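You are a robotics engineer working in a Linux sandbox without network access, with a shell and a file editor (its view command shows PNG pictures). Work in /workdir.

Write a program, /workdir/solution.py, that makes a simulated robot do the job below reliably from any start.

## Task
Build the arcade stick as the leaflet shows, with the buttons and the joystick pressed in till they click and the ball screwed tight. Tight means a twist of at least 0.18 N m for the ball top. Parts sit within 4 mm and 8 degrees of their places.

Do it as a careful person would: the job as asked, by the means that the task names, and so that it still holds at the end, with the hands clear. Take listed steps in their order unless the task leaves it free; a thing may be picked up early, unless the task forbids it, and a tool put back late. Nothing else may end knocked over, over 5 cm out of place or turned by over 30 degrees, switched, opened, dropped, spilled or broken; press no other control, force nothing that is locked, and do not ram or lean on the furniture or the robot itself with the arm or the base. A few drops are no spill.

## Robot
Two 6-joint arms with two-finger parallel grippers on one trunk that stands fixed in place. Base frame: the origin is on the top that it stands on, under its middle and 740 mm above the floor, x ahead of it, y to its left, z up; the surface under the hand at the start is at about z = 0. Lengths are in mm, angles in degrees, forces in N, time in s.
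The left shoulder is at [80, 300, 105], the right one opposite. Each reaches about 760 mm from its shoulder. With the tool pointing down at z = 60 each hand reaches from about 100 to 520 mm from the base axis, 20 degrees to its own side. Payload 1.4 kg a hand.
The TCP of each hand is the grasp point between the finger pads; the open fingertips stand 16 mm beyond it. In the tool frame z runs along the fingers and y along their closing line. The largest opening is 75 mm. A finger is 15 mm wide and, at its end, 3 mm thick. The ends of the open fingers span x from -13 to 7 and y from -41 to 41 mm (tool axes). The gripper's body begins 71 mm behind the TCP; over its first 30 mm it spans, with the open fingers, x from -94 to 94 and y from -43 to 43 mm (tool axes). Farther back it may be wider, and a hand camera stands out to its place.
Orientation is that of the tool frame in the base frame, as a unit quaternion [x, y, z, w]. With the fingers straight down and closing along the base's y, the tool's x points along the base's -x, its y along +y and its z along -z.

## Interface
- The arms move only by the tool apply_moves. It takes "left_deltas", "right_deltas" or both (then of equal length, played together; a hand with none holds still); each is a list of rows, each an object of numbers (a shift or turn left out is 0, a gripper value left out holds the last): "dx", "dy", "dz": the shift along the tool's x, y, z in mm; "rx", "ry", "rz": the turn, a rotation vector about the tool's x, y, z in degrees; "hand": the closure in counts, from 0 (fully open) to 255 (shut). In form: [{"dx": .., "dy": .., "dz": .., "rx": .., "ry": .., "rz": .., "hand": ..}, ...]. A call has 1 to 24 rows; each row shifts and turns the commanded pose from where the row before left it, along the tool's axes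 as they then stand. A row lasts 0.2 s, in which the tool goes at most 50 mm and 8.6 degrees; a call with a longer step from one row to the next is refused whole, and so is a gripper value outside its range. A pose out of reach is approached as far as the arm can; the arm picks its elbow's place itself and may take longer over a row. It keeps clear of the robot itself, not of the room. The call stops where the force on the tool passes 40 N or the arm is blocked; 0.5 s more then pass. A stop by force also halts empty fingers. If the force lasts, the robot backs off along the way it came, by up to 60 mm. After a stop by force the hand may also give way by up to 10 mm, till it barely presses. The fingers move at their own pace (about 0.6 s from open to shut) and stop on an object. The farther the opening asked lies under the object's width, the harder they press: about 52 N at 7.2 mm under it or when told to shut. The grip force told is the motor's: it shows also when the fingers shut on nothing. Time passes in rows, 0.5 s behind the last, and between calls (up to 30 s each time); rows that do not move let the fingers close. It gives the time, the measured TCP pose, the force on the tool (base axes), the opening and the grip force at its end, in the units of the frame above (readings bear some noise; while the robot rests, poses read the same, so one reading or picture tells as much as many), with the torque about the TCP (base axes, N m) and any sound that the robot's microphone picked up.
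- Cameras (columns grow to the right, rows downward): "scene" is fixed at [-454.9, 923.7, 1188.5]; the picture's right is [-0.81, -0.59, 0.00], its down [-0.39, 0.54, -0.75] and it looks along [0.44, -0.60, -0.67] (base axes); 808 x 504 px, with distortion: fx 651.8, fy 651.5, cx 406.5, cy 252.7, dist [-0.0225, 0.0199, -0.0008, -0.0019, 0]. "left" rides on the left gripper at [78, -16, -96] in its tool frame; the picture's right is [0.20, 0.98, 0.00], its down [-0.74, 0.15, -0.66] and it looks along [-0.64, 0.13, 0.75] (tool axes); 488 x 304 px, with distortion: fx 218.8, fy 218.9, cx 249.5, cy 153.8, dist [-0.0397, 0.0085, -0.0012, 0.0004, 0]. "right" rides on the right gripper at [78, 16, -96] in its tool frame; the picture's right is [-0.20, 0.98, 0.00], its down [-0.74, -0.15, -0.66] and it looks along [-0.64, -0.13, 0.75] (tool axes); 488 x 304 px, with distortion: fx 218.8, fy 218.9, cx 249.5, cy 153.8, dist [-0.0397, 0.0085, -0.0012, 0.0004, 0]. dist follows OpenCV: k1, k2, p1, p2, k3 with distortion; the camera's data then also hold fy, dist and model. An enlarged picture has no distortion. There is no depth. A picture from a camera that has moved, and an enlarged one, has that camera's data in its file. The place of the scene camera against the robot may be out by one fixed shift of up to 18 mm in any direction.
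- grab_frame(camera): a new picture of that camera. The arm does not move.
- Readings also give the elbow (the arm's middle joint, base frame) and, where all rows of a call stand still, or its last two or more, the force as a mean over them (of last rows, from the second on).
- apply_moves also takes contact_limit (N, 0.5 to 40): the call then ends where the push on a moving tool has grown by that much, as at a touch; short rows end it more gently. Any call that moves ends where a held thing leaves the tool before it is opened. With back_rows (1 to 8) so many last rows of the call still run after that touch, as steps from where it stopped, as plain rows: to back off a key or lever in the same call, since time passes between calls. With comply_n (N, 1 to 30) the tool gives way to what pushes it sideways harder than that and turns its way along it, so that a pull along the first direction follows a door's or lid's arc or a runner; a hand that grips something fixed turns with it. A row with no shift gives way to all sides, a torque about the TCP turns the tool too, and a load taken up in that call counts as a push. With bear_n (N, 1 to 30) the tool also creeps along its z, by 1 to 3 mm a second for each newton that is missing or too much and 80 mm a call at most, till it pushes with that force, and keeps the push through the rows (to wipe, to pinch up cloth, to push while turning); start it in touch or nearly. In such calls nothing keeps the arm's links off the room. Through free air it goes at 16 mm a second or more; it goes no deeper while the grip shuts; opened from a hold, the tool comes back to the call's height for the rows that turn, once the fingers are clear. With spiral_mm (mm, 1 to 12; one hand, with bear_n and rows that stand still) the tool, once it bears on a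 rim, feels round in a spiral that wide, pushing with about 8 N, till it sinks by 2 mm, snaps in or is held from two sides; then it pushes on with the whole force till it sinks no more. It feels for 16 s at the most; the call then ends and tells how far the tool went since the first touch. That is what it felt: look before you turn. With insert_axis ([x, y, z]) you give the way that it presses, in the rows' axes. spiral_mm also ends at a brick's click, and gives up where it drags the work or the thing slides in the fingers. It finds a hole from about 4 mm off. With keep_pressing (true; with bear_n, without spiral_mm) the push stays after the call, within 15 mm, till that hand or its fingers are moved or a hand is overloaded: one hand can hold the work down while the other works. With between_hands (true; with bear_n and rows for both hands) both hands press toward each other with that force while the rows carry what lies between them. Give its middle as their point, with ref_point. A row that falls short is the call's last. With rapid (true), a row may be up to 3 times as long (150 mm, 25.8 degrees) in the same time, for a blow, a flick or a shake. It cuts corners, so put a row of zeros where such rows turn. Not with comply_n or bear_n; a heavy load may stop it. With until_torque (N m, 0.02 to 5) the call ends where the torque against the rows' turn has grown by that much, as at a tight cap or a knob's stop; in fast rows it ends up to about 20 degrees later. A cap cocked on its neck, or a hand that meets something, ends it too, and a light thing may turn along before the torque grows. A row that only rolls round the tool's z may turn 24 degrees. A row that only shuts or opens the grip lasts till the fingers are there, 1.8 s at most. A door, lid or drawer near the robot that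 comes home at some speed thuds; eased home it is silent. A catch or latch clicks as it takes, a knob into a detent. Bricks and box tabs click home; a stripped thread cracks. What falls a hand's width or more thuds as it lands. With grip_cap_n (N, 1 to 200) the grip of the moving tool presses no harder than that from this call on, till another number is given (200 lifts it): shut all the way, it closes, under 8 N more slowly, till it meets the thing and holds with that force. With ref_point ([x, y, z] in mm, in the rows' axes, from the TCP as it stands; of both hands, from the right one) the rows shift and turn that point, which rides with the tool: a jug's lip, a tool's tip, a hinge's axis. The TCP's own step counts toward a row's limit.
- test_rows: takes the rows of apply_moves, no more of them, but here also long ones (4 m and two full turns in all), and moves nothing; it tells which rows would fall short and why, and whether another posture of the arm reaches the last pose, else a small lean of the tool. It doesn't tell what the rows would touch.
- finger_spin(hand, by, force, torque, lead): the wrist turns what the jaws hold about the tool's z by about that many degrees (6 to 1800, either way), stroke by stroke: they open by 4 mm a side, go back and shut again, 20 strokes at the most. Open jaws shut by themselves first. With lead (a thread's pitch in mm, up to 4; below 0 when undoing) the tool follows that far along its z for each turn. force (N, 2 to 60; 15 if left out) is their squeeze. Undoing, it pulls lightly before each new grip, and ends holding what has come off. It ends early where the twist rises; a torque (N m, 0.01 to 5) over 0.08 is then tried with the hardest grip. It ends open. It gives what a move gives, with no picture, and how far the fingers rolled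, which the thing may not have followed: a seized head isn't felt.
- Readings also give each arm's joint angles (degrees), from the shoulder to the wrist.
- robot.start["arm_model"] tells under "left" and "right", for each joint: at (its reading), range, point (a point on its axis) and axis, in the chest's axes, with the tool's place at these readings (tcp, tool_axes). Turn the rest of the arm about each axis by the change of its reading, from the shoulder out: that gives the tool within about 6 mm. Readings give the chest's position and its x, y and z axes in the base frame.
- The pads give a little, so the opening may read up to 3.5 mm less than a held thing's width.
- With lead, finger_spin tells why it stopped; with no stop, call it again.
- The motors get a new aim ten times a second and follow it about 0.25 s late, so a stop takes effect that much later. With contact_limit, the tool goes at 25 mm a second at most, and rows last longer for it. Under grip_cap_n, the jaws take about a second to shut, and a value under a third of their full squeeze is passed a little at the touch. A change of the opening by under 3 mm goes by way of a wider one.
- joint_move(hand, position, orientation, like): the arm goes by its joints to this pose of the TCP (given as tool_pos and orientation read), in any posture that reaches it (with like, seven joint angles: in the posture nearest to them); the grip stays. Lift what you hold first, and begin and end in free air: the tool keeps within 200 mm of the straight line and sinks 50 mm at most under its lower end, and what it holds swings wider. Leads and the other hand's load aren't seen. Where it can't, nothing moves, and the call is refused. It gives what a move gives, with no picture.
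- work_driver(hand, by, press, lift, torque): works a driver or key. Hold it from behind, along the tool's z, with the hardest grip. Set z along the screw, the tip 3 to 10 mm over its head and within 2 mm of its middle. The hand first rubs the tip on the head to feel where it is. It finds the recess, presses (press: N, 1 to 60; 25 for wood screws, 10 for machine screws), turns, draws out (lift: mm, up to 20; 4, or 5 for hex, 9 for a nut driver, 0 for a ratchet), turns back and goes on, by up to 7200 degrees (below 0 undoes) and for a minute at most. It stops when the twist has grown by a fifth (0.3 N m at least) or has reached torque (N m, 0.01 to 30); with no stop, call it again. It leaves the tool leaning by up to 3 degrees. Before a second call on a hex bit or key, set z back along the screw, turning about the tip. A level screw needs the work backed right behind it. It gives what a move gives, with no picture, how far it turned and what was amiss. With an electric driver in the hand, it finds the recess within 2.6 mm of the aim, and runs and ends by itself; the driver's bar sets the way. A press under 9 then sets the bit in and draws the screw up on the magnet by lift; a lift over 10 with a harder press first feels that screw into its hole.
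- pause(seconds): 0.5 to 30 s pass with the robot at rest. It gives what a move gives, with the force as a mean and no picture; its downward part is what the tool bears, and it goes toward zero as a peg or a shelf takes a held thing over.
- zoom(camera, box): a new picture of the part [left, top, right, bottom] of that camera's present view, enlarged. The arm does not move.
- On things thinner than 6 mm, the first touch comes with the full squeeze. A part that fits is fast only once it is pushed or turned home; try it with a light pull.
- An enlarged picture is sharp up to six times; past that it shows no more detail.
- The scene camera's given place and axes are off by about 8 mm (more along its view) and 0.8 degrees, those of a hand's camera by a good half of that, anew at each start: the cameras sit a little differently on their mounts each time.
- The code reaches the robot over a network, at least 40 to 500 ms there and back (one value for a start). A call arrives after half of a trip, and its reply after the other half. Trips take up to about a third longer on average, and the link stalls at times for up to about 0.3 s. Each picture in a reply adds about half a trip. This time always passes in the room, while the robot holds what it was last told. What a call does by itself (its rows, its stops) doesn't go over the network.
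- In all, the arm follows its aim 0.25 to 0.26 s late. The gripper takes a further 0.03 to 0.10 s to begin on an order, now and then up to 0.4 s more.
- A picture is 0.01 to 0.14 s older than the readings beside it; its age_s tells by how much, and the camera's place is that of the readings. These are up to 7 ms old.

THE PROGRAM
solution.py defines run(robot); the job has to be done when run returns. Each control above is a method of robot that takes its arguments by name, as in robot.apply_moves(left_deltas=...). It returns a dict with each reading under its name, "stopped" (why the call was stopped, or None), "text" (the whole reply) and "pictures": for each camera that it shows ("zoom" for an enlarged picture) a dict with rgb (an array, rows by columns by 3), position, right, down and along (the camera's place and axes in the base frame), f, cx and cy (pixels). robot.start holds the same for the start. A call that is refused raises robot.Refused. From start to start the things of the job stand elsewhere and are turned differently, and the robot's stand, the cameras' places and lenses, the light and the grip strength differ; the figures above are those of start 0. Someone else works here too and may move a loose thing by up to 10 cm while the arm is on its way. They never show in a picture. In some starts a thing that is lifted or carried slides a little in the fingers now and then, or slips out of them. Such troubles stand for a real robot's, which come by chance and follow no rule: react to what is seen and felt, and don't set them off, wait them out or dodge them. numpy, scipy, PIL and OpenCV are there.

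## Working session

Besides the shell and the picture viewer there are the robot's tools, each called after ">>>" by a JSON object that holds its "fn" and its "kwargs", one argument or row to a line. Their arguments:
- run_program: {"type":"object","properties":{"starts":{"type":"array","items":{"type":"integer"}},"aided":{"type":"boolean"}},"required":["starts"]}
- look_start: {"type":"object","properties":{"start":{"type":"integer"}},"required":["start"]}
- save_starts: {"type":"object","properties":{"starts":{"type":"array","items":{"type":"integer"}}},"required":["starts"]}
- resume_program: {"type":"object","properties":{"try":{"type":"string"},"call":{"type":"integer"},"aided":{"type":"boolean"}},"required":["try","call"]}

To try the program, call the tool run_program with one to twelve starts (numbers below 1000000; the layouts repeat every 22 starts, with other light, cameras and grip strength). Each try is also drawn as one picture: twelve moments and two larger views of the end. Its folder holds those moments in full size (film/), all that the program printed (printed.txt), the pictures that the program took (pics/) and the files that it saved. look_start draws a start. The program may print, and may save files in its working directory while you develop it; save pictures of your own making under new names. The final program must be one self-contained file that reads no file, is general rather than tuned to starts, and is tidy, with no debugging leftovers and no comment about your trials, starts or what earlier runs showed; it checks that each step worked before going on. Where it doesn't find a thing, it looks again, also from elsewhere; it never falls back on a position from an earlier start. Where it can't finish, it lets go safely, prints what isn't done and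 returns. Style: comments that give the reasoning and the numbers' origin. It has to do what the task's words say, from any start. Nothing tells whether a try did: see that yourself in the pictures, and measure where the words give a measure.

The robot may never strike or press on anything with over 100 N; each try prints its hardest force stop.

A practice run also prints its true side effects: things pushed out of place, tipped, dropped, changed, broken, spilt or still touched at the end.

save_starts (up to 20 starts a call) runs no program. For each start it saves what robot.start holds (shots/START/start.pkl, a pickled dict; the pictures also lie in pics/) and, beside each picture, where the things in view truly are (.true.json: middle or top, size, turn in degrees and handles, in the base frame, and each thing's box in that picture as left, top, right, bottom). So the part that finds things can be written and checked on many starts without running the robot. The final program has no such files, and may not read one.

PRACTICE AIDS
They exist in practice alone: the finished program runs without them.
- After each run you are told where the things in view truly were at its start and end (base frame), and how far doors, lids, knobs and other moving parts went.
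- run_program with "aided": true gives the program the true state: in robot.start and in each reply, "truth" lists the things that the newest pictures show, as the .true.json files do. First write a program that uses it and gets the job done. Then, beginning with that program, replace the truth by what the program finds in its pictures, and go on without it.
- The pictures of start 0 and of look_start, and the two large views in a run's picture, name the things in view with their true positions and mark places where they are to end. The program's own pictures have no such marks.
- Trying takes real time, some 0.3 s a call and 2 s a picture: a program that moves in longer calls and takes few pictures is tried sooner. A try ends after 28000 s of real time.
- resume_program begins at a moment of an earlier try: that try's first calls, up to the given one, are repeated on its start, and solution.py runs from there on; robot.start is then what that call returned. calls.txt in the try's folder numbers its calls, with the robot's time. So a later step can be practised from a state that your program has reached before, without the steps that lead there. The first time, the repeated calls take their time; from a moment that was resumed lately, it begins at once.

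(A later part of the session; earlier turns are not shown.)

```bash
cd /workdir; cat src/e_find.py src/f_clear.py
```

```text
# ---------------------------------------------------------------- finding things in a picture

def grid_around(centre, half, cell):
    steps = np.arange(-half, half + cell / 2, cell)
    return np.stack(np.meshgrid(centre[0] + steps, centre[1] + steps, indexing="ij"), -1)


def from_above(view, grid, z, mask):
    """The picture laid on a level plane, and where it shows that plane."""
    points = np.dstack([grid, np.full(grid.shape[:2], z)])
    return sample(view.image, view.pixels(points)), view.shows(points, mask)


def peaks(scores, count, apart):
    """The places of the highest scores, no two closer than `apart` cells."""
    scores = scores.copy()
    for _ in range(count):
        i, j = np.unravel_index(scores.argmax(), scores.shape)
        yield i, j
        scores[max(0, i - apart):i + apart + 1, max(0, j - apart):j + apart + 1] = -np.inf


def case_pattern(filled, yaw, cell):
    """Where the case's top is dark (channel 0) and coloured (channel 1), seen from above."""
    half = int(170 / cell)
    pattern = np.zeros((2, 2 * half + 1, 2 * half + 1), np.float32)

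    def paint(points, dark, coloured):
        corners = cv2.convexHull(((carry(upright(0, 0, 0, yaw), points)[:, 1::-1] / cell + half) * 16).astype(np.int32))
        for layer, value in zip(pattern, (dark, coloured)):
            cv2.fillConvexPoly(layer, corners, value, shift=4)

    paint(case_body(np.eye(4)) * 0.95, -0.6, -0.6)
    strip, *patches = label_pieces()
    paint(strip.points, 0.3, 0.3)
    for patch in patches:
        paint(patch.points, 0, 1.5)
    for number, seat in enumerate(SNAP_SEATS):
        paint(hole_piece(seat).points, float(number >= filled), float(number < filled and seat is not STICK_SEAT))
    return np.dstack(pattern)


def find_case(view, filled, done, mask, heights=(0.0,)):
    """The case's pose as this picture alone tells it, or None.

    Before the calibration the camera's height is in doubt, so several are tried.
    """
    cell, yaws, guesses = 5.0, np.arange(60) * 6 * DEGREE, []
    grid = grid_around(view.eye[:2] + 150 * unit(view.camera[:2, 2]), 330, cell)
    patterns = [case_pattern(filled, yaw, cell) for yaw in yaws]
    for z in CASE_HEIGHT + np.array(heights):
        image, seen = from_above(view, grid, z, mask)
        value = image.max(2)
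        ground = cv2.morphologyEx(value, cv2.MORPH_CLOSE, np.ones((13, 13), np.uint8))
        dark = np.clip((0.65 - value / (ground + 1e-3)) / 0.25, 0, 1)
        coloured = np.clip(((value - image.min(2)) / (value + 0.1) - 0.25) / 0.2, 0, 1)
        marks = np.dstack([dark * (1 - coloured), coloured]) * seen[..., None]
        half = len(patterns[0]) // 2
        marks = np.pad(marks, ((half, half), (half, half), (0, 0)))
        scores = np.array([cv2.matchTemplate(marks, pattern, cv2.TM_CCORR) for pattern in patterns])
        guesses += [(scores[:, i, j].max(), upright(*grid[i, j], z, yaws[scores[:, i, j].argmax()]))
                    for i, j in peaks(scores.max(0), 2, 4)]
    guesses.sort(key=lambda guess: -guess[0])
    # A score of 90 is about three holes, the least that can fix the pose.
    fits = [fit(view, guess, case_pieces(filled, done), [25] * 3 + [6 * DEGREE] * 3, 8, view.tool, mask)
            for score, guess in guesses[:3] if score > max(90, 0.8 * guesses[0][0])]
    best = max(fits, key=lambda found: found.count * found.support, default=None)
    return best if best and best.support > 0.66 and best.count > 100 else None


def find_fingers(view):
    """The tool's true pose, by the fingers' outline.  The camera may sit over 10 mm off its place."""
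    pieces, mask = hand_pieces(view.opening), np.zeros(view.size[::-1], np.uint8)
    starts = [view.tool @ shift(*step) for step in block(*[(-7, 0, 7)] * 3)]
    reach = view.focal[0] / 25   # 5 mm at the fingertips
    fits = [fit(view, start, pieces, [8] * 3 + [0.5 * DEGREE] * 3, reach, view.tool, mask) for start in starts]
    return max(fits, key=lambda found: found.support)


def calibrate(arms, sightings, fingers):
    """Fits the arms' errors, their cameras' mounts and the case's pose to what was seen.

    `sightings` and `fingers` are pairs of a view and a fit in it, of the case and of the
    fingers.  Returns the case's pose and how badly each sighting agrees (1 is usual).
    """
    def whiten(found, floor):
        return np.linalg.cholesky(inverse(inverse(found.information) + np.diag(np.square(floor)))).T

    groups = []
    for arm in arms:
        mine = [(view, found) for view, found in sightings if view.arm is arm]
        tips = [(view, found) for view, found in fingers if view.arm is arm]
        groups.append(dict(
            arm=arm, q=np.array([view.q for view, _ in mine]), way=np.array([view.way for view, _ in mine]),
            camera_in_case=np.array([inverse(found.pose) @ view.camera for view, found in mine]),
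            # What this model of the arm cannot explain: about 0.6 mm and 0.15 degrees.
            weights=np.array([whiten(found, [0.6] * 3 + [0.15 * DEGREE] * 3) for _, found in mine]),
            tips=[(inverse(view.camera) @ found.pose, whiten(found, [0.1] * 3 + [0.3 * DEGREE] * 3))
                  for view, found in tips]))
    first = sightings[0][1].pose
    mount_spread = np.array([5] * 3 + [0.6 * DEGREE] * 3)

    def unpack(state):
        case = upright(first[0, 3] + state[0], first[1, 3] + state[1], CASE_HEIGHT, yaw_of(first) + state[2] * DEGREE)
        return case, [(USUAL_ERRORS + own[:3] * ERROR_SPREAD, arm.given_mount @ twist(own[3] * mount_spread),
                       shift(*arm.base) @ twist(USUAL_FOOT + own[4] * FOOT_SPREAD) @ shift(*-arm.base))
                      for arm, own in zip(arms, state[3:].reshape(-1, 5, 6))]

    def misses(state):
        case, models = unpack(state)
        of_case, of_fingers = [], []
        for group, (errors, mount, foot) in zip(groups, models):
            of_fingers += [weight @ untwist(mount @ tool) for tool, weight in group["tips"]]
            if len(group["q"]):
                tools = foot @ group["arm"].nominal(group["q"] + group["arm"].bend(group["q"], group["way"], errors))
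                miss = untwist(inverse(tools) @ case @ group["camera_in_case"] @ inverse(mount))
                of_case += list(np.einsum("nij,nj->ni", group["weights"], miss))
        return np.array(of_case), np.ravel(of_fingers)

    def residuals(state):
        of_case, of_fingers = misses(state)
        # Damping large misses keeps one false sighting from spoiling the rest.
        of_case = of_case / (1 + (length(of_case)[:, None] / 6) ** 2) ** 0.35
        return np.r_[of_case.ravel(), of_fingers, state[3:]]

    state = least_squares(residuals, np.zeros(3 + 30 * len(arms)), max_nfev=40, ftol=1e-4).x
    case, models = unpack(state)
    for arm, model in zip(arms, models):
        arm.errors, arm.mount, arm.foot = model
    views = [view for arm in arms for view, _ in sightings if view.arm is arm]
    return case, dict(zip(views, length(misses(state)[0]) / np.sqrt(6)))


def colour_mask(view, colour):
    """The pixels that clearly have this colour, and next to them the faint ones of rims and shaded sides."""
    hue, saturation, value = cv2.split(cv2.cvtColor(view.image, cv2.COLOR_RGB2HSV))
    # Red, orange and yellow lie 22 degrees apart; the others have more room.
    off = np.abs(wrap(hue - HUES[colour], 360)) - (10 if HUES[colour] < 60 else 20)
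    clear = (off < 0) & (saturation > 0.4) & (saturation * value > 0.09)
    own = np.ptp(COLOURS[colour]) / max(COLOURS[colour])
    faint = (off < 5) & (saturation > 0.22 * own) & (saturation * value > 0.025)
    return faint & cv2.dilate(clear.astype(np.uint8), np.ones((11, 11), np.uint8))


def silhouette(view, frame, pieces):
    mask = np.zeros(view.size[::-1], np.uint8)
    for piece in pieces:
        corners = np.clip(view.hull(carry(frame, piece.points))[1], -9999, 9999)
        cv2.fillConvexPoly(mask, (corners * 8).round().astype(np.int32), 1, shift=3)
    return mask


def shown_share(view, frame, pieces, mask):
    points = carry(frame, np.vstack([piece.points for piece in pieces]))
    return view.shows(points, mask).mean()


def refit(view, kind, frame, mask, off=8.0):
    """Fits a resting part that may be so far off.

    Its height and tilt are kept, since what it rests on tells them better than a picture does.
    """
    middle = middle_of(kind, frame)
    turning = 8 * DEGREE if kind is JOYSTICK or abs(frame[2, 2]) < 0.9 else 1e-4
    found = fit(view, frame, kind.pieces, [off, off, 1.5, 0.5 * DEGREE, 0.5 * DEGREE, turning],
                max(2.0, 0.9 * off * view.sharpness(middle)), shift(*middle), mask)
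    ray = middle_of(kind, found.pose) - view.eye
    spot = view.eye + ray * (middle[2] - view.eye[2]) / ray[2]
    return found._replace(pose=upright(*spot, yaw_of(found.pose @ inverse(frame))) @ shift(*-middle) @ frame)


def sight_load(view, kind, held, off):
    """Fits the part between the fingers.  They centre it, but it can slide and swing between the pads."""
    pivot = view.tool @ shift(z=16 - kind.below)
    spread = [2, 0.5, 2, 1 * DEGREE, 3 * DEGREE, 2 * DEGREE if kind is JOYSTICK else 1e-4]

    def attempt(step):
        guess = pivot @ twist(step) @ inverse(pivot) @ view.tool @ held
        return fit(view, guess, kind.pieces, spread, off * view.sharpness(place_of(pivot)), pivot)

    found = attempt(np.zeros(6))
    if found.support < 0.75:
        slid = block((-5, 0, 5), (0,), (-3, 3, 9), (0,), np.array([-15, 0, 15]) * DEGREE, (0,))
        found = max(found, *map(attempt, slid), key=lambda each: each.support)
    return found


def explain_blob(view, blob, centre, kinds, tumbled, floor, mask):
    """Which of these parts, resting how, a patch of colour is: (kind, pose) or None."""
    def overlap(kind, frame):
        shape = silhouette(view, frame, kind.pieces) & (1 - mask)
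        return np.count_nonzero(shape & blob) / max(np.count_nonzero(shape | blob), 1)

    def judge(kind, guess):
        found = refit(view, kind, guess, mask)
        share = overlap(kind, found.pose)
        good = share > 0.78 and found.support > 0.6 and shown_share(view, found.pose, kind.pieces, mask) > 0.7
        return good * (2.4 * share + 0.6 * found.support), kind, found.pose

    options = [judge(kind, resting(kind, view.on_plane(centre, floor + kind.height / 2)[0])) for kind in kinds]
    if max(option[0] for option in options) < 2.8:
        for kind in tumbled.intersection(kinds):
            for tilt, height in kind.fallen:
                middle = view.on_plane(centre, floor + height)[0]
                guesses = [resting(kind, middle, yaw, tilt) for yaw in np.arange(12 if tilt < 3 else 1) * 30 * DEGREE]
                shares = np.array([overlap(kind, guess) for guess in guesses])
                # Parts mostly stand, so a fallen one has to fit clearly better.
                options += [(score - 0.1, *rest) for score, *rest in
                            (judge(kind, guesses[i]) for i in np.argsort(-shares)[:3] if shares[i] > 0.6)]
    score, kind, frame = max(options, key=lambda option: option[0])
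    return (kind, frame) if score > 0 else None


def find_coloured(view, tumbled, floor, mask):
    """The coloured parts that rest at this height, as (kind, pose); the `tumbled` kinds may have fallen over."""
    found = []
    for colour in COLOURS:
        count, labels, stats, centres = cv2.connectedComponentsWithStats(colour_mask(view, colour) & (1 - mask))
        for label in range(1, count):
            scale = view.focal[0] / max(view.depth(view.on_plane(centres[label], floor + 16)[0]), 1)
            # In square mm: from the sleeve seen end on to a button that the picture's corner stretches.
            if scale > 0.4 and 150 < stats[label, cv2.CC_STAT_AREA] / scale ** 2 < 4000:
                blob = cv2.morphologyEx((labels == label).astype(np.uint8), cv2.MORPH_CLOSE, np.ones((5, 5), np.uint8))
                kinds = [kind for kind in KINDS if kind.colour == colour]
                found.append(explain_blob(view, blob, centres[label], kinds, tumbled, floor, mask))
    return [each for each in found if each]


def find_outline(view, outlines, z, mask):
    """Where on a level plane edges run along one of these closed outlines: (place, its number).

    Only the edges' directions count, not which side is lighter: their angles are doubled.
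    """
    cell, half = 2.5, 18
    grid = grid_around(view.eye[:2] + 150 * unit(view.camera[:2, 2]), 300, cell)
    image, seen = from_above(view, grid, z, mask)
    slope = np.einsum("kij,k->ij", np.gradient(image.mean(2)), [1, 1j])
    field = seen * slope ** 2 / (np.abs(slope) ** 2 + 0.008 ** 2)
    field = np.pad(np.dstack([field.real, field.imag]).astype(np.float32), ((half, half), (half, half), (0, 0)))
    scores = []
    for outline in outlines:
        points = outline[:, 0] + 1j * outline[:, 1]
        sides = np.roll(points, -1) - points
        marks = points[:, None] + sides[:, None] * np.linspace(0.1, 0.9, 240 // len(points))
        pattern = np.zeros((2 * half + 1,) * 2, complex)
        cells = tuple((axis / cell).round().astype(int) + half for axis in (marks.real, marks.imag))
        np.add.at(pattern, cells, -(sides / np.abs(sides))[:, None] ** 2 / marks.size)
        scores.append(cv2.matchTemplate(field, np.dstack([pattern.real, pattern.imag]).astype(np.float32), cv2.TM_CCORR))
    scores = np.array(scores)
    # A lone corner scores a half.
    return [(grid[i, j], scores[:, i, j].argmax()) for i, j in peaks(scores.max(0), 3, 8) if scores[:, i, j].max() > 0.5]


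def surface(view, frame, points, mask):
    """The colours at these points of a part, where they show."""
    points = carry(frame, points)
    return sample(view.image, view.pixels(points))[view.shows(points, mask)]


def is_joystick(view, found, mask):
    """Its plate is evenly grey; the few points behind the shaft are left out."""
    plate = surface(view, found.pose, np.vstack([ring(14, PLATE_TOP), ring(22, PLATE_TOP)]), mask)
    if found.support < 0.72 or len(plate) < 70:
        return False
    low, high = np.percentile(plate.mean(1), [15, 85])
    return low > 0.2 and high < 1.25 * low and np.median(np.ptp(plate, axis=1)) < 0.12


def is_washer(view, found, mask):
    """It is a black ring on a lighter ground."""
    face, ground = (surface(view, found.pose, ring(radius, 2), mask) for radius in (13, 25))
    if found.support < 0.8 or len(face) < 36 or len(ground) < 24:
        return False
    return np.percentile(face.max(1), 90) < min(0.45, 0.7 * np.median(ground.max(1)))


def find_joysticks(view, floor, mask):
    yaws = np.arange(12) * 7.5 * DEGREE
    squares = [carry(upright(0, 0, 0, yaw), ring(27 * np.sqrt(2), 0, 8)[1::2]) for yaw in yaws]
    fits = [refit(view, JOYSTICK, upright(*spot, floor, yaws[number]), mask, 4)
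            for spot, number in find_outline(view, squares, floor + PLATE_TOP, mask)]
    return [(JOYSTICK, found.pose) for found in fits if is_joystick(view, found, mask)]


def find_washers(view, floors, mask):
    """The washer's apparent size tells on which of these heights it lies."""
    washers = []
    for spot, _ in find_outline(view, [ring(20)], np.mean(floors) + 2, mask):
        guess = upright(*spot, np.mean(floors))
        free = fit(view, guess, WASHER.pieces, [15, 15, 15, 0.5 * DEGREE, 0.5 * DEGREE, 1e-4], 4, mask=mask).pose
        floor = min(floors, key=lambda z: abs(z - free[2, 3]))
        found = refit(view, WASHER, upright(*view.on_plane(view.pixels(place_of(free)), floor)[0]), mask, 2)
        if abs(free[2, 3] - floor) < 15 and is_washer(view, found, mask):
            washers.append((WASHER, found.pose))
    return washers
# ---------------------------------------------------------------- keeping clear of things

FAR = 2000.0
# A box, grown sideways by `radius` so that it serves as a drum too; `into` leads into its frame.
Solid = namedtuple("Solid", "into half radius")


def solid(frame, xs, ys, zs, radius=0.0):
    bounds = np.array([xs, ys, zs], float)
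    return Solid(inverse(frame @ shift(*bounds.mean(1))), np.ptp(bounds, axis=1) / 2, radius)


def post(frame, radius, low, high):
    return solid(frame, (0, 0), (0, 0), (low, high), radius)


def rod(start, end, radius):
    rotation = Rotation.align_vectors([unit(np.subtract(end, start))], [UP])[0].as_matrix()
    return post(pose(rotation, start), radius, -radius, length(np.subtract(end, start)) + radius)


def distance(body, points):
    x, y, z = np.moveaxis(np.abs(points @ body.into[:3, :3].T + body.into[:3, 3]) - body.half, -1, 0)
    side = np.hypot(np.maximum(x, 0), np.maximum(y, 0)) + np.minimum(np.maximum(x, y), 0) - body.radius
    return np.hypot(np.maximum(side, 0), np.maximum(z, 0)) + np.minimum(np.maximum(side, z), 0)


def gap(spheres, solids):
    """The least distance between each stack of spheres (x, y, z, radius) and any solid, up to 60."""
    least = np.full(spheres.shape[:-2], 60.0)
    if spheres.size:
        low, high = spheres[..., :3].reshape(-1, 3).min(0), spheres[..., :3].reshape(-1, 3).max(0)
        for body in solids:
            if distance(body, (low + high) / 2) < length(high - low) / 2 + 100:
                least = np.minimum(least, (distance(body, spheres[..., :3]) - spheres[..., 3]).min(-1))
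    return least


def part_solids(kind, frame):
    if kind is JOYSTICK:
        return [solid(frame, (-27, 27), (-27, 27), (0, PLATE_TOP)), post(frame, 4.5, 0, SHAFT_TOP)]
    if kind in BUTTON_KINDS:
        return [post(frame, kind.radius, 0, 25.7), post(frame, kind.radius - 4.7, 0, kind.height)]
    return [post(frame, kind.radius, 0, kind.height)]


def hand_spheres(opening):
    """Spheres that fill the fingers, the gripper's body and the camera, in the tool's frame."""
    spheres = [(x, y, -86, 15) for x in (-79, -55, -32, -8) for y in (-28, 0, 28)]
    spheres += [(40, 0, -100, 20), (82, 14, -103, 20), (82, -14, -103, 20), (-44, 0, -125, 30)]
    # Height, back edge and thickness of a finger, from its tip to its root.
    for z, back, thick in ((14.6, -6, 2.7), (8, -12, 4), (0, -19, 5.5), (-10, -26, 7), (-20, -33, 11),
                           (-30, -40, 15), (-42, -60, 20), (-58, -84, 25)):
        xs = np.linspace(back + thick / 2, 7 - thick / 2, int((7 - back) / max(thick, 6)) + 1)
        spheres += [(x, side * (opening + thick) / 2, z, thick / 2) for x in xs for side in (-1, 1)]
    return np.array(spheres)


def load_spheres(kind, held):
    rims = [ring(kind.radius, z, 12) for z in (0, min(kind.height, 30))]
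    return np.pad(carry(held, np.vstack(rims)), ((0, 0), (0, 1)))


def carried(tool, spheres):
    centres = carry(tool, spheres[:, :3])
    return np.concatenate([centres, np.broadcast_to(spheres[:, 3:], centres.shape[:-1] + (1,))], -1)


def limbs(arm, q):
    """The tool's pose, and the arm as rods (start, end, radius): upper arm, forearm, wrist, two motors."""
    tool, axes, points = arm.true_chain(q)
    shoulder, elbow, wrist = (points[..., i, :] for i in (1, 2, 3))
    knuckle, palm = np.moveaxis(carry(tool, [[-44, 0, -166], [-44, 0, -125]]), -2, 0)
    return tool, [(shoulder, elbow, 40), (elbow, wrist, 42), (wrist, knuckle, 38), (knuckle, palm, 32),
                  (knuckle - 45 * axes[..., 4, :], knuckle - 70 * axes[..., 4, :], 38)]


def arm_solids(arm, q):
    tool, rods = limbs(arm, q)
    return [rod(*each) for each in rods] + [solid(tool, (-94, 102), (-62, 62), (-125, -40)),
                                            solid(tool, (-45, 7), (-50, 50), (-40, 16))]


def arm_bodies(arm, q):
    """The arm as convex bodies, for what it hides in a picture."""
    tool, rods = limbs(arm, q)
    cube = block(*[(-1, 1)] * 3)
    return [np.vstack([start + radius * cube, end + radius * cube]) for start, end, radius in rods] + [
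        carry(tool, block((-94, 102), (-62, 62), (-125, 16)))]


def foot_solids(arm):
    """The arm's column, and the plate that it is bolted on."""
    frame = arm.foot @ shift(*arm.base[:2])
    return [post(frame, 50, 0, 145), solid(frame, (-40, 40), (-100, 100), (0, 8))]


def own_room(arm, q):
    """How far the robot's guard against meeting itself is from stopping the arm.

    That guard goes by the joints' readings and by rounded shapes.  These spheres (camera, body,
    fingers) and the foot's were fitted, to 5 mm, to where test_rows reports a meeting.
    """
    tool, _, points = arm.chain(q)
    spheres = carried(tool, np.array([(84, 1.25 * arm.given_mount[1, 3], -139, 25), (-42, 0, -78, 61),
                                      (0, 42, -62, 19), (0, -42, -62, 19), (3, 29, -2, 12), (3, -29, -2, 12)]))
    foot = shift(*arm.base[:2])
    centres, upper_arm = spheres[..., :3] - points[..., 1:2, :], points[..., 2:3, :] - points[..., 1:2, :]
    share = np.clip((centres * upper_arm).sum(-1) / length(upper_arm) ** 2, 0, 1)[..., None]
    return np.minimum(gap(spheres, [post(foot, 50, 0, 144), solid(foot, (-34, 34), (-103, 103), (0, 64))]),
                      (length(centres - share * upper_arm) - spheres[..., 3]).min(-1) - 42) - 7


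def clearance(arm, q, solids, riders):
    """How far the arm and the spheres that ride with its tool stay from the solids, in each posture."""
    tool, rods = limbs(arm, q)
    spheres = []
    for start, end, radius in rods:
        count = 1 + int(np.ceil(length(end - start).max() / 45))
        centres = np.moveaxis(np.linspace(start, end, count), 0, -2)
        spheres.append(np.concatenate([centres, np.full(centres.shape[:-1] + (1,), radius)], -1))
    return np.minimum.reduce([gap(np.concatenate(spheres, -2), solids), own_room(arm, q),
                              gap(carried(tool, riders), solids + foot_solids(arm))])


def climb(arm, tool, height):
    """Postures straight up from a pose to that height.

    The wrist cannot point down when the hand is high, so the hand leans outward as far as needed.
    """
    outward = unit(level(place_of(tool) - arm.base))
    leans = turn(np.arange(0, 41, 4)[:, None] * DEGREE * np.cross(outward, UP)) @ tool[:3, :3]
    rises = np.linspace(0, height - tool[2, 3], max(1, int(np.ceil((height - tool[2, 3]) / 15)) + 1))[1:]
    if not len(rises):
        return np.zeros((0, 6))
    q, found = arm.solve(pose(leans, (place_of(tool) + rises[:, None] * UP)[:, None]))
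    found &= own_room(arm, q) > -2
    return q[np.arange(len(q)), found.argmax(1)][found.any(1)]


def tucked(arm, q, reach=200.0):
    """A posture with the same heading and roll, and the hand drawn in and up."""
    target = pose(hand_turn(0, 18 * DEGREE), level(arm.base) + [reach, 0, 175])
    folded = arm.solve(target)[0]
    folded[[0, 5]] = q[[0, 5]]
    return folded


def parked(arm):
    """Where an arm waits.  Only the left one has room to turn outward."""
    return tucked(arm, np.eye(6)[0] * (-20 if arm.side == "left" else 0) * DEGREE, 170)


def route(arm, goal, solids, riders):
    """The postures of a way to the posture `goal`: up, over and down."""
    start, end = arm.tool, arm.tool_for(goal)
    hang = (riders[:, 2] + riders[:, 3]).max()
    # Whatever else stands on the table is lower than this; the swing passes above it.
    unknown = [solid(np.eye(4), (-FAR, FAR), (-FAR, FAR), (-FAR, 70))]
    ends = clearance(arm, np.array([arm.q, goal]), solids, riders)
    best = (-np.inf, None)
    for height in (92 + hang, 125 + hang):
        rise = np.vstack([arm.q, climb(arm, start, height)])
        sink = np.vstack([goal, climb(arm, end, height)])[::-1]
        first, last = tucked(arm, rise[-1]), tucked(arm, sink[0])
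        for vias in ([], [first], [last], [first, last]):
            corners = [rise[-1], *vias, sink[0]]
            swing = np.vstack([np.linspace(a, b, int(np.abs(b - a).max() / (4 * DEGREE)) + 2)
                               for a, b in zip(corners, corners[1:])])
            # The way may be as tight as its ends are, and elsewhere should leave 20 mm.
            room = min(clearance(arm, swing, solids, riders).min() + max(0, 20 - ends.min()) / 2,
                       gap(carried(arm.tool_for(swing), riders), unknown).min() + 5, 20)
            if room > best[0] + 2:
                best = (room, np.vstack([rise, swing, sink])[1:])
            if best[0] > 18:
                return best[1]
    if best[0] < 3:
        raise Setback(f"the {arm.side} arm has no free way to {place_of(end).round()}")
    return best[1]
```

```bash
cd /workdir; cat src/g_bench.py src/h_plan.py
```

```text
# ---------------------------------------------------------------- what is known of the bench

# From this many pixels a mm on, a picture tells a red button from the ball and a standing
# part from a fallen one.
SURE = 0.9


@dataclass(eq=False)
class Part:
    """A loose part, and how sharp the picture was that it is known from."""
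    kind: Kind
    frame: np.ndarray
    sharpness: float

    @property
    def middle(self):
        return middle_of(self.kind, self.frame)

    @property
    def fallen(self):
        return tilt_of(self.frame) > 45 * DEGREE

    @property
    def bodies(self):
        return [carry(self.frame, piece.points) for piece in self.kind.pieces]


class Bench:
    def __init__(self, arms):
        self.arms = arms
        self.case, self.case_known = None, False
        self.filled = 0         # so many seats hold their parts, fastened or not
        self.done = 0           # so many of those have been made fast and checked
        self.loose = []
        self.stands = []        # where the washer's stand is, once that is known
        self.tumbled = set()    # the kinds of which a part has fallen
        self.shunned = []       # arms and poses of their tools in which a step has failed
        self.looks_due = 8      # how many looks to spend on parts that are missing but not needed yet
        # Spots of the table, and for each the chance that a part there is still unnoticed.
        self.spots = block(np.arange(0, 641, 40), np.arange(-880, 481, 40), (15,))
        self.unnoticed = np.ones(len(self.spots))
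        # The wall on the right leaves room for the arm as it starts, and for the parts.
        self.wall = min(arms[1].base[1] - 145, np.vstack(arm_bodies(arms[1], arms[1].q))[:, 1].min() - 5)

    def other(self, arm):
        return self.arms[1 - self.arms.index(arm)]

    def parts(self, kind):
        return [part for part in self.loose if part.kind is kind]

    def complete(self):
        wanted = [seat.kind for seat in SEATS[self.filled:]]
        return all(len(self.parts(kind)) == wanted.count(kind) for kind in KINDS)

    def seated(self):
        return [Part(seat.kind, self.case @ shift(*seat.place), SURE) for seat in SEATS[:self.filled]]

    # ---- room

    def floor(self, point):
        """The height of what lies under a point: the table or the case."""
        return CASE_HEIGHT * (np.abs(carry(inverse(self.case), [point])[0, :2]) < CASE_HALF).all()

    def leaflets(self, out):
        """Where the leaflets may be, given that there is room for a part at the point `out`.

        They lean back by 35 degrees from at least 480 mm out, the arcade stick's behind its case.
        A part as far out stands 33 mm or more beside that one, and 70 beside the one on its left.
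        """
        def board(x, *ys):
            return solid(pose(turn([0, 35 * DEGREE, 0]), (x, 0, 0)), (0, FAR), ys, (0, 290))

        if out[0] + 25 < 480:
            return [board(480, -FAR, FAR)]
        if out[1] < self.case[1, 3]:
            return [board(out[0] + 25, -FAR, FAR), board(480, out[1] + 33, FAR)]
        return [board(out[0] + 25, -FAR, FAR), board(480, -FAR, out[1] - 33), board(480, out[1] + 70, FAR)]

    def solids(self, arm, out=np.zeros(3), without=None):
        """All that this arm has to keep clear of on a way out to the point `out`, the other arm parked."""
        other = self.other(arm)
        sides = [part.middle[1] for part in self.loose]
        self.wall = min([self.wall] + [side - 62 for side in sides])
        found = arm_solids(other, parked(other)) + foot_solids(other) + [
            solid(np.eye(4), (-FAR, FAR), (-FAR, self.wall), (-FAR, FAR)),
            post(np.eye(4), 50, 0, 48), rod((0, 0, 30), (-164, 0, 534), 24)]   # the mast between the arms
        found += [post(frame, WASHER.radius, 0, STAND_HEIGHT) for frame in self.stands]
        found += self.leaflets(out if self.case is not None else np.zeros(3))
        if self.case is not None:
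            found.append(solid(self.case, *np.outer(CASE_HALF, (-1, 1)), (-CASE_HEIGHT, 0)))
            for part in self.loose + self.seated():
                found += part_solids(part.kind, part.frame) if part is not without else []
        return found

    def free_spots(self, kind, without=None):
        """Spots of the table that were seen and have room for this part and the fingers."""
        solids = self.solids(self.arms[0], without=without) + foot_solids(self.arms[0])
        room = gap(np.pad(self.spots, ((0, 0), (0, 1)))[:, None], solids)
        return self.spots[(room > min(kind.radius + 28, 59)) & (self.unnoticed < 0.3) & (self.spots[:, 0] > 120)]

    # ---- what a look would show

    def sharpness(self, arm, q, points):
        """How many pixels a mm at each point would get from each posture; 0 where it would not show."""
        view, cameras = View(arm.link.start["pictures"][arm.side], arm), arm.tool_for(q) @ arm.mount
        local = carry(inverse(cameras), points)
        pixels = local[..., :2] / np.maximum(local[..., 2:], 1) * view.focal + view.centre
        shown = view.within(pixels, 20) & (sample(view.cover(margin=10), np.clip(pixels, -9, 9999)) == 0)
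        if self.case is not None:
            eyes = place_of(cameras)[:, None]
            crossing = points + (eyes - points) * (CASE_HEIGHT - points[:, 2:]) / (eyes[..., 2:] - points[:, 2:])
            for point in (points, crossing):
                shown &= (points[:, 2] >= CASE_HEIGHT) | (np.abs(carry(inverse(self.case), point)[..., :2]) > CASE_HALF).any(-1)
        return shown * view.focal[0] / length(local)

    def chances(self, arm, q):
        """The chance that a look from each posture notices a part at each spot."""
        return 0.7 * np.clip((self.sharpness(arm, q, self.spots) - 0.35) / 0.35, 0, 1)

    def gains(self, arm, q):
        """How much a look from each posture promises.  The parts are laid out within half a metre of the case."""
        likely = self.unnoticed * np.exp(-(apart(self.spots, place_of(self.case)) / 450) ** 4)
        doubtful = np.reshape([part.middle for part in self.loose if part.sharpness < SURE], (-1, 3))
        extra = (self.sharpness(arm, q, doubtful) > 0.5).sum(1) if len(doubtful) else 0
        return self.chances(arm, q) @ likely + 1.5 * extra

    def expect_near(self, point, spread):
        self.unnoticed = np.maximum(self.unnoticed, 4 / (1 + (apart(self.spots, point) / spread) ** 2) ** 1.5)

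    def lose(self, kind, point, spread):
        self.tumbled.add(kind)
        self.looks_due = 6
        self.expect_near(point, spread)

    # ---- what a look has shown

    def cover(self, view, *bodies):
        other = self.other(view.arm)
        return view.cover(arm_bodies(other, parked(other)) + list(bodies))

    def sight_case(self, view, mask, off=5.0):
        """The case's pose as this picture shows it, or None.  A case that has been moved is followed."""
        pieces, scale = case_pieces(self.filled, self.done), view.focal[0] / max(130, view.eye[2])
        found = fit(view, self.case, pieces, [off] * 3 + [0.6 * DEGREE] * 3, max(2, off * scale), view.tool, mask)
        clear = shown_share(view, self.case, pieces, mask) > 0.3 and view.sharpness(place_of(self.case)) > 0.55
        # Moved by one hole's pitch, a third of the case's outlines would still find an edge.
        if found.support < 0.6 or found.count < 80:
            if not clear or found.support >= 0.6:
                return None
            near, found = found.support > 0.45, find_case(view, self.filled, self.done, mask)
            if not found:
                self.case_known &= near
                return None
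        seen = upright(*found.pose[:2, 3], CASE_HEIGHT, yaw_of(found.pose))
        moved = untwist(inverse(self.case) @ seen)
        if clear:
            self.case_known = True
            if length(moved[:2]) > 5 or abs(moved[5]) > 1.5 * DEGREE:
                print("dev: case moved", moved * [1, 1, 1, 57, 57, 57], found.support, found.count)  # dev
                self.case = seen
        return found.pose

    def detect(self, view):
        """The loose parts in this picture, as (kind, pose)."""
        wanted = {seat.kind for seat in SEATS[self.filled:]}
        seated = [body for part in self.seated() for body in part.bodies]
        levels = [(0.0, [case_body(self.case)])]
        if self.tumbled & wanted:
            levels.append((CASE_HEIGHT, [carry(self.case, piece.points) for piece in label_pieces()[1:]]))
        found = []
        for floor, hiding in levels:
            mask = self.cover(view, *seated, *hiding)
            here = find_coloured(view, self.tumbled, floor, mask)
            here += find_joysticks(view, floor, mask) if JOYSTICK in wanted else []
            here += find_washers(view, (floor,) if floor else (0, STAND_HEIGHT), mask) if WASHER in wanted else []
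            for kind, frame in here:
                if kind in (self.tumbled & wanted if floor else wanted) and self.floor(middle_of(kind, frame)) == floor:
                    found.append((kind, frame))
        return found

    def hiding(self, view, part):
        """A mask of all that may be in front of a part."""
        nearer = [other for other in self.loose + self.seated()
                  if length(other.middle - view.eye) < length(part.middle - view.eye) - 15]
        bodies = [body for other in nearer for body in other.bodies]
        return self.cover(view, *bodies, *([] if self.floor(part.middle) else [case_body(self.case)]))

    def recheck(self, view, part):
        """A known part that this picture hasn't turned up: it is fitted anew, or forgotten if it is gone."""
        mask = self.hiding(view, part)
        if view.sharpness(part.middle) > SURE and shown_share(view, part.frame, part.kind.pieces, mask) > 0.75:
            found = refit(view, part.kind, part.frame, mask, 6)
            if found.support > 0.6:
                part.frame, part.sharpness = found.pose, view.sharpness(part.middle)
            else:
                print("dev: gone", part.kind.name, part.middle, found.support)  # dev
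                self.loose.remove(part)
                self.expect_near(part.middle, 70)

    def take_in(self, view):
        """Brings what is known up to date with a picture."""
        self.sight_case(view, self.cover(view))
        if not self.case_known:
            return
        found = [Part(kind, frame, view.sharpness(place_of(frame))) for kind, frame in self.detect(view)]
        for part in list(self.loose):
            if all(apart(part.middle, new.middle) > 22 for new in found):
                self.recheck(view, part)
        for new in found:
            same = [part for part in self.loose if apart(part.middle, new.middle) <= 22]
            if all(new.sharpness > min(part.sharpness, SURE) for part in same):
                self.loose = [part for part in self.loose if part not in same] + [new]
                if new.kind is WASHER and abs(new.frame[2, 3] - STAND_HEIGHT) < 1:
                    self.stands = [new.frame @ shift(z=-STAND_HEIGHT)]
# ---------------------------------------------------------------- choosing grips

YAWS = np.arange(24) * 15 * DEGREE
# Leaning outward the hand reaches farther, leaning inward nearer to its own column.  At the
# ends of this range the camera and the fingers' roots come within 10 mm of the table.
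PITCHES = np.array([0, 6, 12, 18, 26, 34, 42, -10, -19, -28, -36]) * DEGREE
# A leaning hand sees and presses less well.
LEANING_COSTS = (PITCHES / (14 * DEGREE)) ** 2
STOPOVER_COST = 5.0
JAW_ROOM = 14.0   # the fingers come down this much wider than the part
Plan = namedtuple("Plan", "cost arm part tool direct")


def tip_height(tools):
    return carry(tools, [(-6.1, 0, 16), (6.5, 0, 16)])[..., 2].min(-1)


def grips_on(kind, frame, yaws=YAWS, floor=0.0, grip=None):
    """The tool's poses, by pitch and yaw, that hold a part at `grip` along its axis."""
    rotation = hand_turn(yaws + yaw_of(frame)[..., None, None], PITCHES[:, None])
    point = (place_of(frame) + (grip or kind.grip) * frame[..., :3, 2])[..., None, None, :]
    tools = pose(rotation, point - rotation[..., 2] * (16 - kind.below))
    # Where the fingertips would meet the floor, the grip is less deep.
    return tools @ upright(0, 0, np.maximum(floor + 1.5 - tip_height(tools), 0) / rotation[..., 2, 2])


def pose_costs(bench, arm, tools, rises, opening, without=None):
    """How bad each pose of the tool is, taken at these heights above itself; infinite where it won't do."""
    q, found = arm.solve(np.array([shift(z=rise) @ tools for rise in rises]))
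    costs, usable = np.full(tools.shape[:-2], np.inf), found.all(0)
    if usable.any():
        places = place_of(tools).reshape(-1, 3)
        solids = bench.solids(arm, places[places[:, 0].argsort()[len(places) // 2]], without)
        room = clearance(arm, q[:, usable], solids, hand_spheres(opening)).min(0)
        slack = arm.range_left(q[:, usable]).min(0)
        # Little room, a joint near its end, a far turned wrist and a nearly straight elbow all count.
        costs[usable] = (np.where(room > -1, 4 * np.exp(-room / 5) + 12 * np.exp(-np.maximum(room, -1)), np.inf)
                         + np.exp(-slack / (3 * DEGREE)) + 12 * np.exp(-slack / DEGREE)
                         + 0.1 * q[0, usable, 5] ** 2 + 10 * np.exp(-q[0, usable, 2] / (20 * DEGREE)))
    for failed in (tool for other, tool in bench.shunned if other is arm):
        # Within about 40 mm or 25 degrees of a pose that has failed, the same is to be feared.
        costs += 8 * np.exp(-(length(Arm.difference(tools, failed) * [1, 1, 1, 90, 90, 90]) / 40) ** 2)
    return costs


def taking_costs(bench, arm, kind, tools, without):
    return pose_costs(bench, arm, tools, (0, 25), kind.width + JAW_ROOM, without)


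def seating_costs(bench, arm, seat, tools):
    return pose_costs(bench, arm, tools, (seat.stop, seat.entry + 8), seat.kind.width + 7)


def seat_grips(bench, seat):
    return grips_on(seat.kind, bench.case @ shift(*seat.place))


def stopovers(bench, arms, seat):
    """Spots to set a part down, what going on from each to its seat costs, and each arm's costs there."""
    spots = level(bench.free_spots(seat.kind))
    reaches = np.array([apart(spots, arm.base) for arm in arms])
    spots = spots[((reaches > 200) & (reaches < 460)).any(0)]
    spots = spots[np.argsort(apart(spots, place_of(bench.case)))][:72:3]
    grips = grips_on(seat.kind, upright(*spots.T, np.zeros(len(spots))), YAWS[::2])
    onward, there = np.full(len(spots), np.inf), {}
    for arm in arms:
        there[arm] = taking_costs(bench, arm, seat.kind, grips, None).min(-1)
        seating = seating_costs(bench, arm, seat, seat_grips(bench, seat)).min(-1) + LEANING_COSTS
        onward = np.minimum(onward, (there[arm] + seating).min(-1))
    return spots, onward, there


def swung(held, yaws):
    """The tool's turns, by pitch and yaw, in which a held part might be set down.

    The pitches lie 6 degrees apart and include the one at which the part is most upright.
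    """
    best = np.arctan2(-held[0, 2], -held[2, 2])
    pitches = np.arange(PITCHES.min() + (best - PITCHES.min() + 1e-6) % (6 * DEGREE), PITCHES.max() + 1e-4, 6 * DEGREE)
    return pose(hand_turn(yaws, pitches[:, None]), np.zeros(3))


def settle(kind, frames):
    """The tilt to which a part falls when it is let go in these poses, and how bad that is.

    Let go at 0.7 of its tipping angle, it is as well off laid on its side for another try.
    """
    tilts = tilt_of(frames)
    if kind is SLEEVE:
        tilts = np.minimum(tilts, np.pi - tilts)   # it stands on either end
    rests = np.array([0] + [tilt for tilt, _ in kind.fallen])
    costs = 12 * ((tilts[..., None] - rests) / (0.7 * np.arctan2(kind.radius, kind.height / 2))) ** 2 + 8 * rests
    return rests[costs.argmin(-1)], costs.min(-1)


def righting_grips(bench, arm, part):
    """Grips on a part that has fallen over, and their costs.

    The hand takes it leaning one way and sets it down leaning the other, which turns it by up to
    78 degrees.  A button with no room at its sides is taken by its ends and moved to a free spot.
    """
    kind, lying = part.kind, abs(part.frame[2, 2]) < 0.5
    yaws = YAWS[::12 if kind is SLEEVE else 6] if lying else YAWS
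    tools = grips_on(kind, part.frame, yaws, bench.floor(part.middle), kind.height / 2)
    left = [settle(kind, swung(held, np.zeros(1)) @ held)[1].min()
            for held in (inverse(tools) @ part.frame).reshape(-1, 4, 4)]
    return tools, taking_costs(bench, arm, kind, tools, part) + np.reshape(left, tools.shape[:2])


def plan(bench, arms, seat):
    """Which arm takes which part how, and whether it can bring it straight to the seat."""
    kind, plans, takes = seat.kind, [], []

    def choose(arm, part, tools, costs, direct):
        best = np.unravel_index(costs.argmin(), costs.shape)
        plans.append(Plan(costs[best], arm, part, tools[best], direct))

    # Round parts go in turned any way, the joystick by quarter turns: every sixth of YAWS.
    classes = 6 if kind is JOYSTICK else 1
    for arm in arms:
        seating = seating_costs(bench, arm, seat, seat_grips(bench, seat))
        seating = np.tile(seating.reshape(len(PITCHES), -1, classes).min(1), len(YAWS) // classes)
        for part in bench.parts(kind):
            if part.fallen:
                tools, costs = righting_grips(bench, arm, part)
                choose(arm, part, tools, costs + 2 * STOPOVER_COST, False)
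                continue
            tools = grips_on(kind, part.frame, YAWS, bench.floor(part.middle))
            # With the fingertips near the floor, a leaning hand holds by their corners only.
            shallow = tip_height(tools) < bench.floor(part.middle) + 2
            costs = taking_costs(bench, arm, kind, tools, part) + 4 * shallow * LEANING_COSTS[:, None]
            takes.append((arm, part, tools, costs))
            choose(arm, part, tools, costs + seating + LEANING_COSTS[:, None], True)
    if takes and min(each.cost for each in plans) > STOPOVER_COST + 3:
        _, onward, there = stopovers(bench, arms, seat)
        for arm, part, tools, costs in takes:
            rest = (there[arm] + onward[:, None]).min(0, initial=np.inf) + STOPOVER_COST + LEANING_COSTS / 4
            choose(arm, part, tools, costs + rest[:, None], False)
    best = min(plans, key=lambda each: each.cost)
    if best.cost == np.inf:
        raise Setback(f"no grip brings the {kind.name} to its seat")
    return best


def plan_put_down(bench, arms, arm, seat, held):
    """The tool's pose in which to let go of a held part, so that it can best be taken again for its seat."""
    kind = seat.kind
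    spots, onward, _ = stopovers(bench, arms, seat)
    turns = swung(held, YAWS)
    rests, costs = settle(kind, turns @ held)
    near_best = costs[:, 0] < costs.min() + 13
    turns, rests, costs = turns[near_best], rests[near_best], costs[near_best]
    frames, outline = turns @ held, np.vstack([piece.points for piece in kind.pieces])
    # The washer has to fall the last bit, since the fingertips reach below it.
    lowest = np.minimum(carry(frames, outline)[..., 2].min(-1), tip_height(turns) - 1)
    tools = pose(turns[..., :3, :3], spots[:, None, None] - level(middle_of(kind, frames)) - lowest[..., None] * UP)
    costs = costs + taking_costs(bench, arm, kind, tools, None) + np.minimum(onward, 50)[:, None, None]
    # A part that is left lying had best lie across the arm: sideways the wrist can lean anywhere.
    costs += 3 * (rests > 0) * np.abs(np.einsum("pyk,sk->spy", frames[..., :3, 2], unit(level(spots - arm.base))))
    if costs.min(initial=np.inf) == np.inf:
        raise Setback("there is no place to set it down")
    return tools[np.unravel_index(costs.argmin(), costs.shape)]
```

```bash
cd /workdir; cat src/i_scout.py; cat src/z_dev.py
```

```text
# ---------------------------------------------------------------- getting about and looking

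Load = namedtuple("Load", "kind held")   # `held` is the part's pose in the tool's frame


class Scout:
    """Moves the arms through free air, one at a time, and finds out where things are."""

    def __init__(self, robot):
        self.link = Link(robot)
        self.arms = [Arm(self.link, side) for side in ("left", "right")]
        self.bench = Bench(self.arms)
        self.arm, self.load = self.arms[0], None
        self.calibrated = []

    def riders(self, opening):
        spheres = hand_spheres(opening)
        return np.vstack([spheres, load_spheres(*self.load)]) if self.load else spheres

    def travel(self, goal, opening=None):
        arm = self.arm
        solids = self.bench.solids(arm, max(place_of(arm.tool), place_of(arm.tool_for(goal)), key=lambda place: place[0]))
        arm.follow(route(arm, goal, solids, self.riders(max(arm.opening, opening or 0))), 32.0, opening)

    def hover(self, tool, rise, opening=None):
        """Travels to so high above a pose of the tool."""
        postures = climb(self.arm, tool, tool[2, 3] + rise)
        if not len(postures):
            raise Setback(f"the {self.arm.side} arm cannot get above {place_of(tool).round()}")
        self.travel(postures[-1], opening)

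    def lift(self, rise, opening=None, wait=0):
        arm = self.arm
        arm.follow(np.vstack([arm.q, climb(arm, arm.tool, arm.tool[2, 3] + rise)]), 10.0, opening, wait)

    def park(self):
        if np.abs(self.arm.q - parked(self.arm)).max() > 5 * DEGREE:
            self.travel(parked(self.arm))

    def use(self, arm):
        if arm is not self.arm:
            self.park()
            self.arm = arm

    def look(self, around=None, reach=65.0):
        """A picture of the hand's camera; with `around`, enlarged to `reach` mm about that point."""
        arm = self.arm
        if around is None:
            return View(arm.read_picture(self.link.call("grab_frame", camera=arm.side)["pictures"][arm.side]), arm)
        whole = View(self.link.start["pictures"][arm.side], arm)
        half = np.minimum(reach * whole.sharpness(around) * np.array([1.6, 1]), whole.size / 2 - 1)
        middle = np.clip(whole.pixels(around), half, whole.size - half)
        box = np.r_[middle - half, middle + half].round().astype(int).tolist()
        return View(arm.read_picture(self.link.call("zoom", camera=arm.side, box=box)["pictures"]["zoom"]), arm)

    def cover(self, view):
        """What the arms and the load hide."""
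        bodies = Part(self.load.kind, view.tool @ self.load.held, SURE).bodies if self.load else []
        return self.bench.cover(view, *bodies)

    def viewpoints(self, arm):
        """Free postures to look from, high enough for an arm that is not calibrated yet."""
        spots = block((180, 260, 340), (140, 175), (4, 14, 28))   # reach, height and pitch
        targets = pose(hand_turn(0, spots[:, 2] * DEGREE), level(arm.base) + np.insert(spots[:, :2], 1, 0, 1))
        bent, found = arm.solve(targets)
        turns = block(np.arange(-80, 101, 20), (-14, 0, 14), np.arange(-105, 106, 35)) * DEGREE
        q = np.repeat(bent[found], len(turns), 0)
        q[:, [0, 4, 5]] = np.tile(turns + [0, 90 * DEGREE, 0], (found.sum(), 1))
        return q[clearance(arm, q, self.bench.solids(arm), self.riders(FULL_OPENING)) > 30]

    # ---- the case, and the arms' errors

    def case_worth(self, arm, q, case):
        marks = carry(case, [(*seat.place[:2], 0) for seat in SNAP_SEATS] + [(-120, 60, 0), (-60, 60, 0)])
        return np.minimum(self.bench.sharpness(arm, q, marks), 0.8).mean(1)

    def case_views(self, count):
        """Pictures of where the case is thought to be, from postures that differ as much as they can."""
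        arm, bench = self.arm, self.bench
        options, used = self.viewpoints(arm), []
        for number in range(count):
            # Till it has been seen, the table in front of the arm is searched from left to right.
            case = upright(300, -100 - 150 * (number % 3), CASE_HEIGHT) if bench.case is None else bench.case
            worth = self.case_worth(arm, options, case)
            good = options[worth >= (0.75 if used else 0.97) * worth.max()]
            novelty = np.min([length((good - q) * [1, 1, 1, 1, 1.5, 0.5]) for q in used + [arm.q]], 0)
            used.append(good[novelty.argmax() if used else novelty.argmin()])
            try:
                self.travel(used[-1], None if self.load else FULL_OPENING)
            except Setback:
                continue
            yield self.look()

    def sightings_of_case(self, wanted, views):
        sightings = []
        for view in self.case_views(wanted + 5):
            views.append(view)
            found = find_case(view, 0, 0, view.cover(), (-20, 0, 20))
            if found:
                sightings.append((view, found))
                self.bench.case = upright(*found.pose[:2, 3], CASE_HEIGHT, yaw_of(found.pose))
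            if len(sightings) == wanted:
                break
        return sightings

    def calibrate(self):
        """Finds the cameras' mounts by the fingers, and the arms' errors by the case seen from many postures."""
        bench, (left, right), fingers, views = self.bench, self.arms, [], []
        for self.arm in self.arms:
            view = self.look(place_of(self.arm.tool), 50)
            fingers.append((view, find_fingers(view)))
            self.arm.mount = inverse(fingers[-1][1].pose) @ view.camera
        self.arm = left
        for _ in range(3):
            self.use(right)
            sightings = self.sightings_of_case(6, views)
            if len(sightings) < 3:
                continue
            # The left arm is left out where the case, and so its parts, are too far for it to see well.
            if self.case_worth(left, self.viewpoints(left), bench.case).max() > 0.45:
                self.use(left)
                sightings += self.sightings_of_case(6, views)
                # One more look by the first arm shows whether the case has been moved meanwhile.
                self.use(right)
                sightings += self.sightings_of_case(1, views)
            bench.case, misfits = calibrate(self.arms, sightings, fingers)
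            misfits = np.array([misfits[view] for view, _ in sightings])
            self.note("misfits", str(misfits), len(views), [found.support for _, found in fingers])  # dev
            self.calibrated = [arm for arm in self.arms if sum(view.arm is arm for view, _ in sightings) >= 3]
            if misfits[-1] < 3 and (misfits > 3).sum() < 2:
                break
        if not self.calibrated:
            raise Setback("the case was not found")
        bench.case_known, case = True, bench.case
        for view in views:
            if view.arm in self.calibrated:
                view.locate()
                bench.take_in(view)
                bench.unnoticed *= 1 - bench.chances(view.arm, view.q[None])[0]
        bench.case, bench.case_known = case, True

    def find_case_again(self):
        for arm in [self.arm] if self.load else sorted(self.calibrated, key=lambda arm: arm is not self.arm):
            self.use(arm)
            for view in self.case_views(6):
                self.bench.sight_case(view, self.cover(view))
                if self.bench.case_known:
                    return
        raise Setback("the case was not found again")

    # ---- the parts

    def survey(self):
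        """Takes in what shows from here, and looks closely at all doubtful parts."""
        bench, view = self.bench, self.look()
        bench.take_in(view)
        if not bench.case_known:
            raise Setback("the case is not where it was")
        mask = self.cover(view)
        for part in list(bench.loose):
            doubtful = part.sharpness < SURE and view.sharpness(part.middle) > 0.45
            if part in bench.loose and doubtful and view.shows(part.middle[None], mask)[0]:
                part.sharpness += 0.1   # so a part that shows badly is not looked at for ever
                bench.take_in(self.look(part.middle))

    def search(self, satisfied, looks):
        """Looks round, each time from where most is to be gained, till `satisfied` tells so."""
        bench = self.bench
        for _ in range(looks):
            if satisfied():
                break
            choices = []
            for arm in self.calibrated:
                q = self.viewpoints(arm)
                # A look costs about as much time as turning a joint by 2 rad, a change of arms as much again.
                effort = 2 + np.abs(q - arm.q).max(1) + 2 * (arm is not self.arm)
                gains = bench.gains(arm, q) / effort
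                choices.append((gains.max(), arm, q[gains.argmax()]))
            gain, arm, q = max(choices, key=lambda choice: choice[0])
            self.note("search", arm.side, round(gain, 2), len(bench.loose))  # dev
            bench.unnoticed *= 1 - bench.chances(arm, q[None])[0]
            self.use(arm)
            self.travel(q, FULL_OPENING)
            self.survey()
        return satisfied()


# ================================================================ development only
import base64, io, pickle, sys, time, traceback, zlib
np.set_printoptions(precision=1, suppress=True, linewidth=220)


class Log:
    def __init__(s, robot, start=None):
        s.r = robot; s.start = start or robot.start; s.Refused = robot.Refused; s.calls = []; s.t = 0; s.truth = {}; s.base = 0

    def __getattr__(s, n):
        def f(**k):
            try:
                r = getattr(s.r, n)(**k)
            except s.r.Refused as e:
                s.calls.append((n, k, str(e))); raise
            s.t = r.get('time_s', s.t)
            c = dict(r)
            if 'pictures' in c:
                c['pictures'] = {a: dict(p, rgb=cv2.imencode('.png', np.ascontiguousarray(p['rgb']))[1]) for a, p in c['pictures'].items() if n in ('zoom', 'grab_frame')}
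            s.calls.append((n, k, c))
            snd = [l for l in r['text'].split('\n') if not l.startswith(('time_s', 'left_', 'right_', 'chest', 'taken', 'truth')) and 'allow a turn' not in l]
            if n not in ('zoom', 'grab_frame') and (snd or r['stopped']):
                print(f'   [{s.base + len(s.calls)}] {n}:', ' | '.join(snd)[:200])
            return r
        return f

    def save(s):
        pickle.dump((s.start, s.calls), open('log.pkl', 'wb'))


def shared(robot):
    g = globals()
    table = {n: g[n] for n in g if isinstance(g[n], type) and g[n].__module__ == Job.__module__}
    table.update({k.name: k for k in KINDS}, robot=robot)
    return table


def dump_state(job, extra=None):
    names = {id(v): k for k, v in shared(job.link.robot).items()}

    class P(pickle.Pickler):
        def persistent_id(s, o):
            return names.get(id(o), 'none' if isinstance(o, View) else None)
    f = io.BytesIO()
    start = {k: v for k, v in job.link.robot.start.items() if k != 'pictures'}
    start['pictures'] = {k: dict(p, rgb=np.zeros_like(p['rgb']) + 128) for k, p in job.link.robot.start['pictures'].items() if k != 'scene'}
    keep = job.link.start; job.link.start = start
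    P(f).dump((start, job, extra, job.link.robot.base + len(job.link.robot.calls)))
    job.link.start = keep
    return zlib.compress(f.getvalue())


def load_state(robot, data):
    table = shared(robot)

    class U(pickle.Unpickler):
        def persistent_load(s, k):
            return table.get(k)
    robot.start, job, extra, robot.base = U(io.BytesIO(zlib.decompress(data))).load()
    return job, extra


def checkpoint(job, name, extra=None):
    n = job.link.robot.base + len(job.link.robot.calls)
    open(f'ck_{n:04d}_{name}.bin', 'wb').write(dump_state(job, extra))


def dev_note(self, what, *a):
    head = f'{self.link.robot.t:6.1f} [{self.link.robot.base + len(self.link.robot.calls)}] {what}'
    if a and isinstance(a[0], View):
        v, f, was = a
        d = Arm.difference(was, f.pose)
        print(head, '%.2f n %d' % (f.support, f.count), d * [1, 1, 1, 57.3, 57.3, 57.3])
    elif a and np.shape(a[0]) == (6,):
        print(head, a[0] * [1, 1, 1, 57.3, 57.3, 57.3], *a[1:], 'F', self.arm.force)
    else:
        print(head, *a)


Scout.note = dev_note
NOTES = open('notes.txt', 'w', buffering=1)
shown = print


def print(*a, **k):
    shown(*a, file=NOTES)
    if isinstance(a[0], str) and a[0].startswith(('The ', 'Giving', 'Not done', 'cpu', 'Traceback')):
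        shown(str(a[0])[:110] if a[0][0] != 'T' or a[0][1] == 'h' else a[0][-500:], *a[1:])
```

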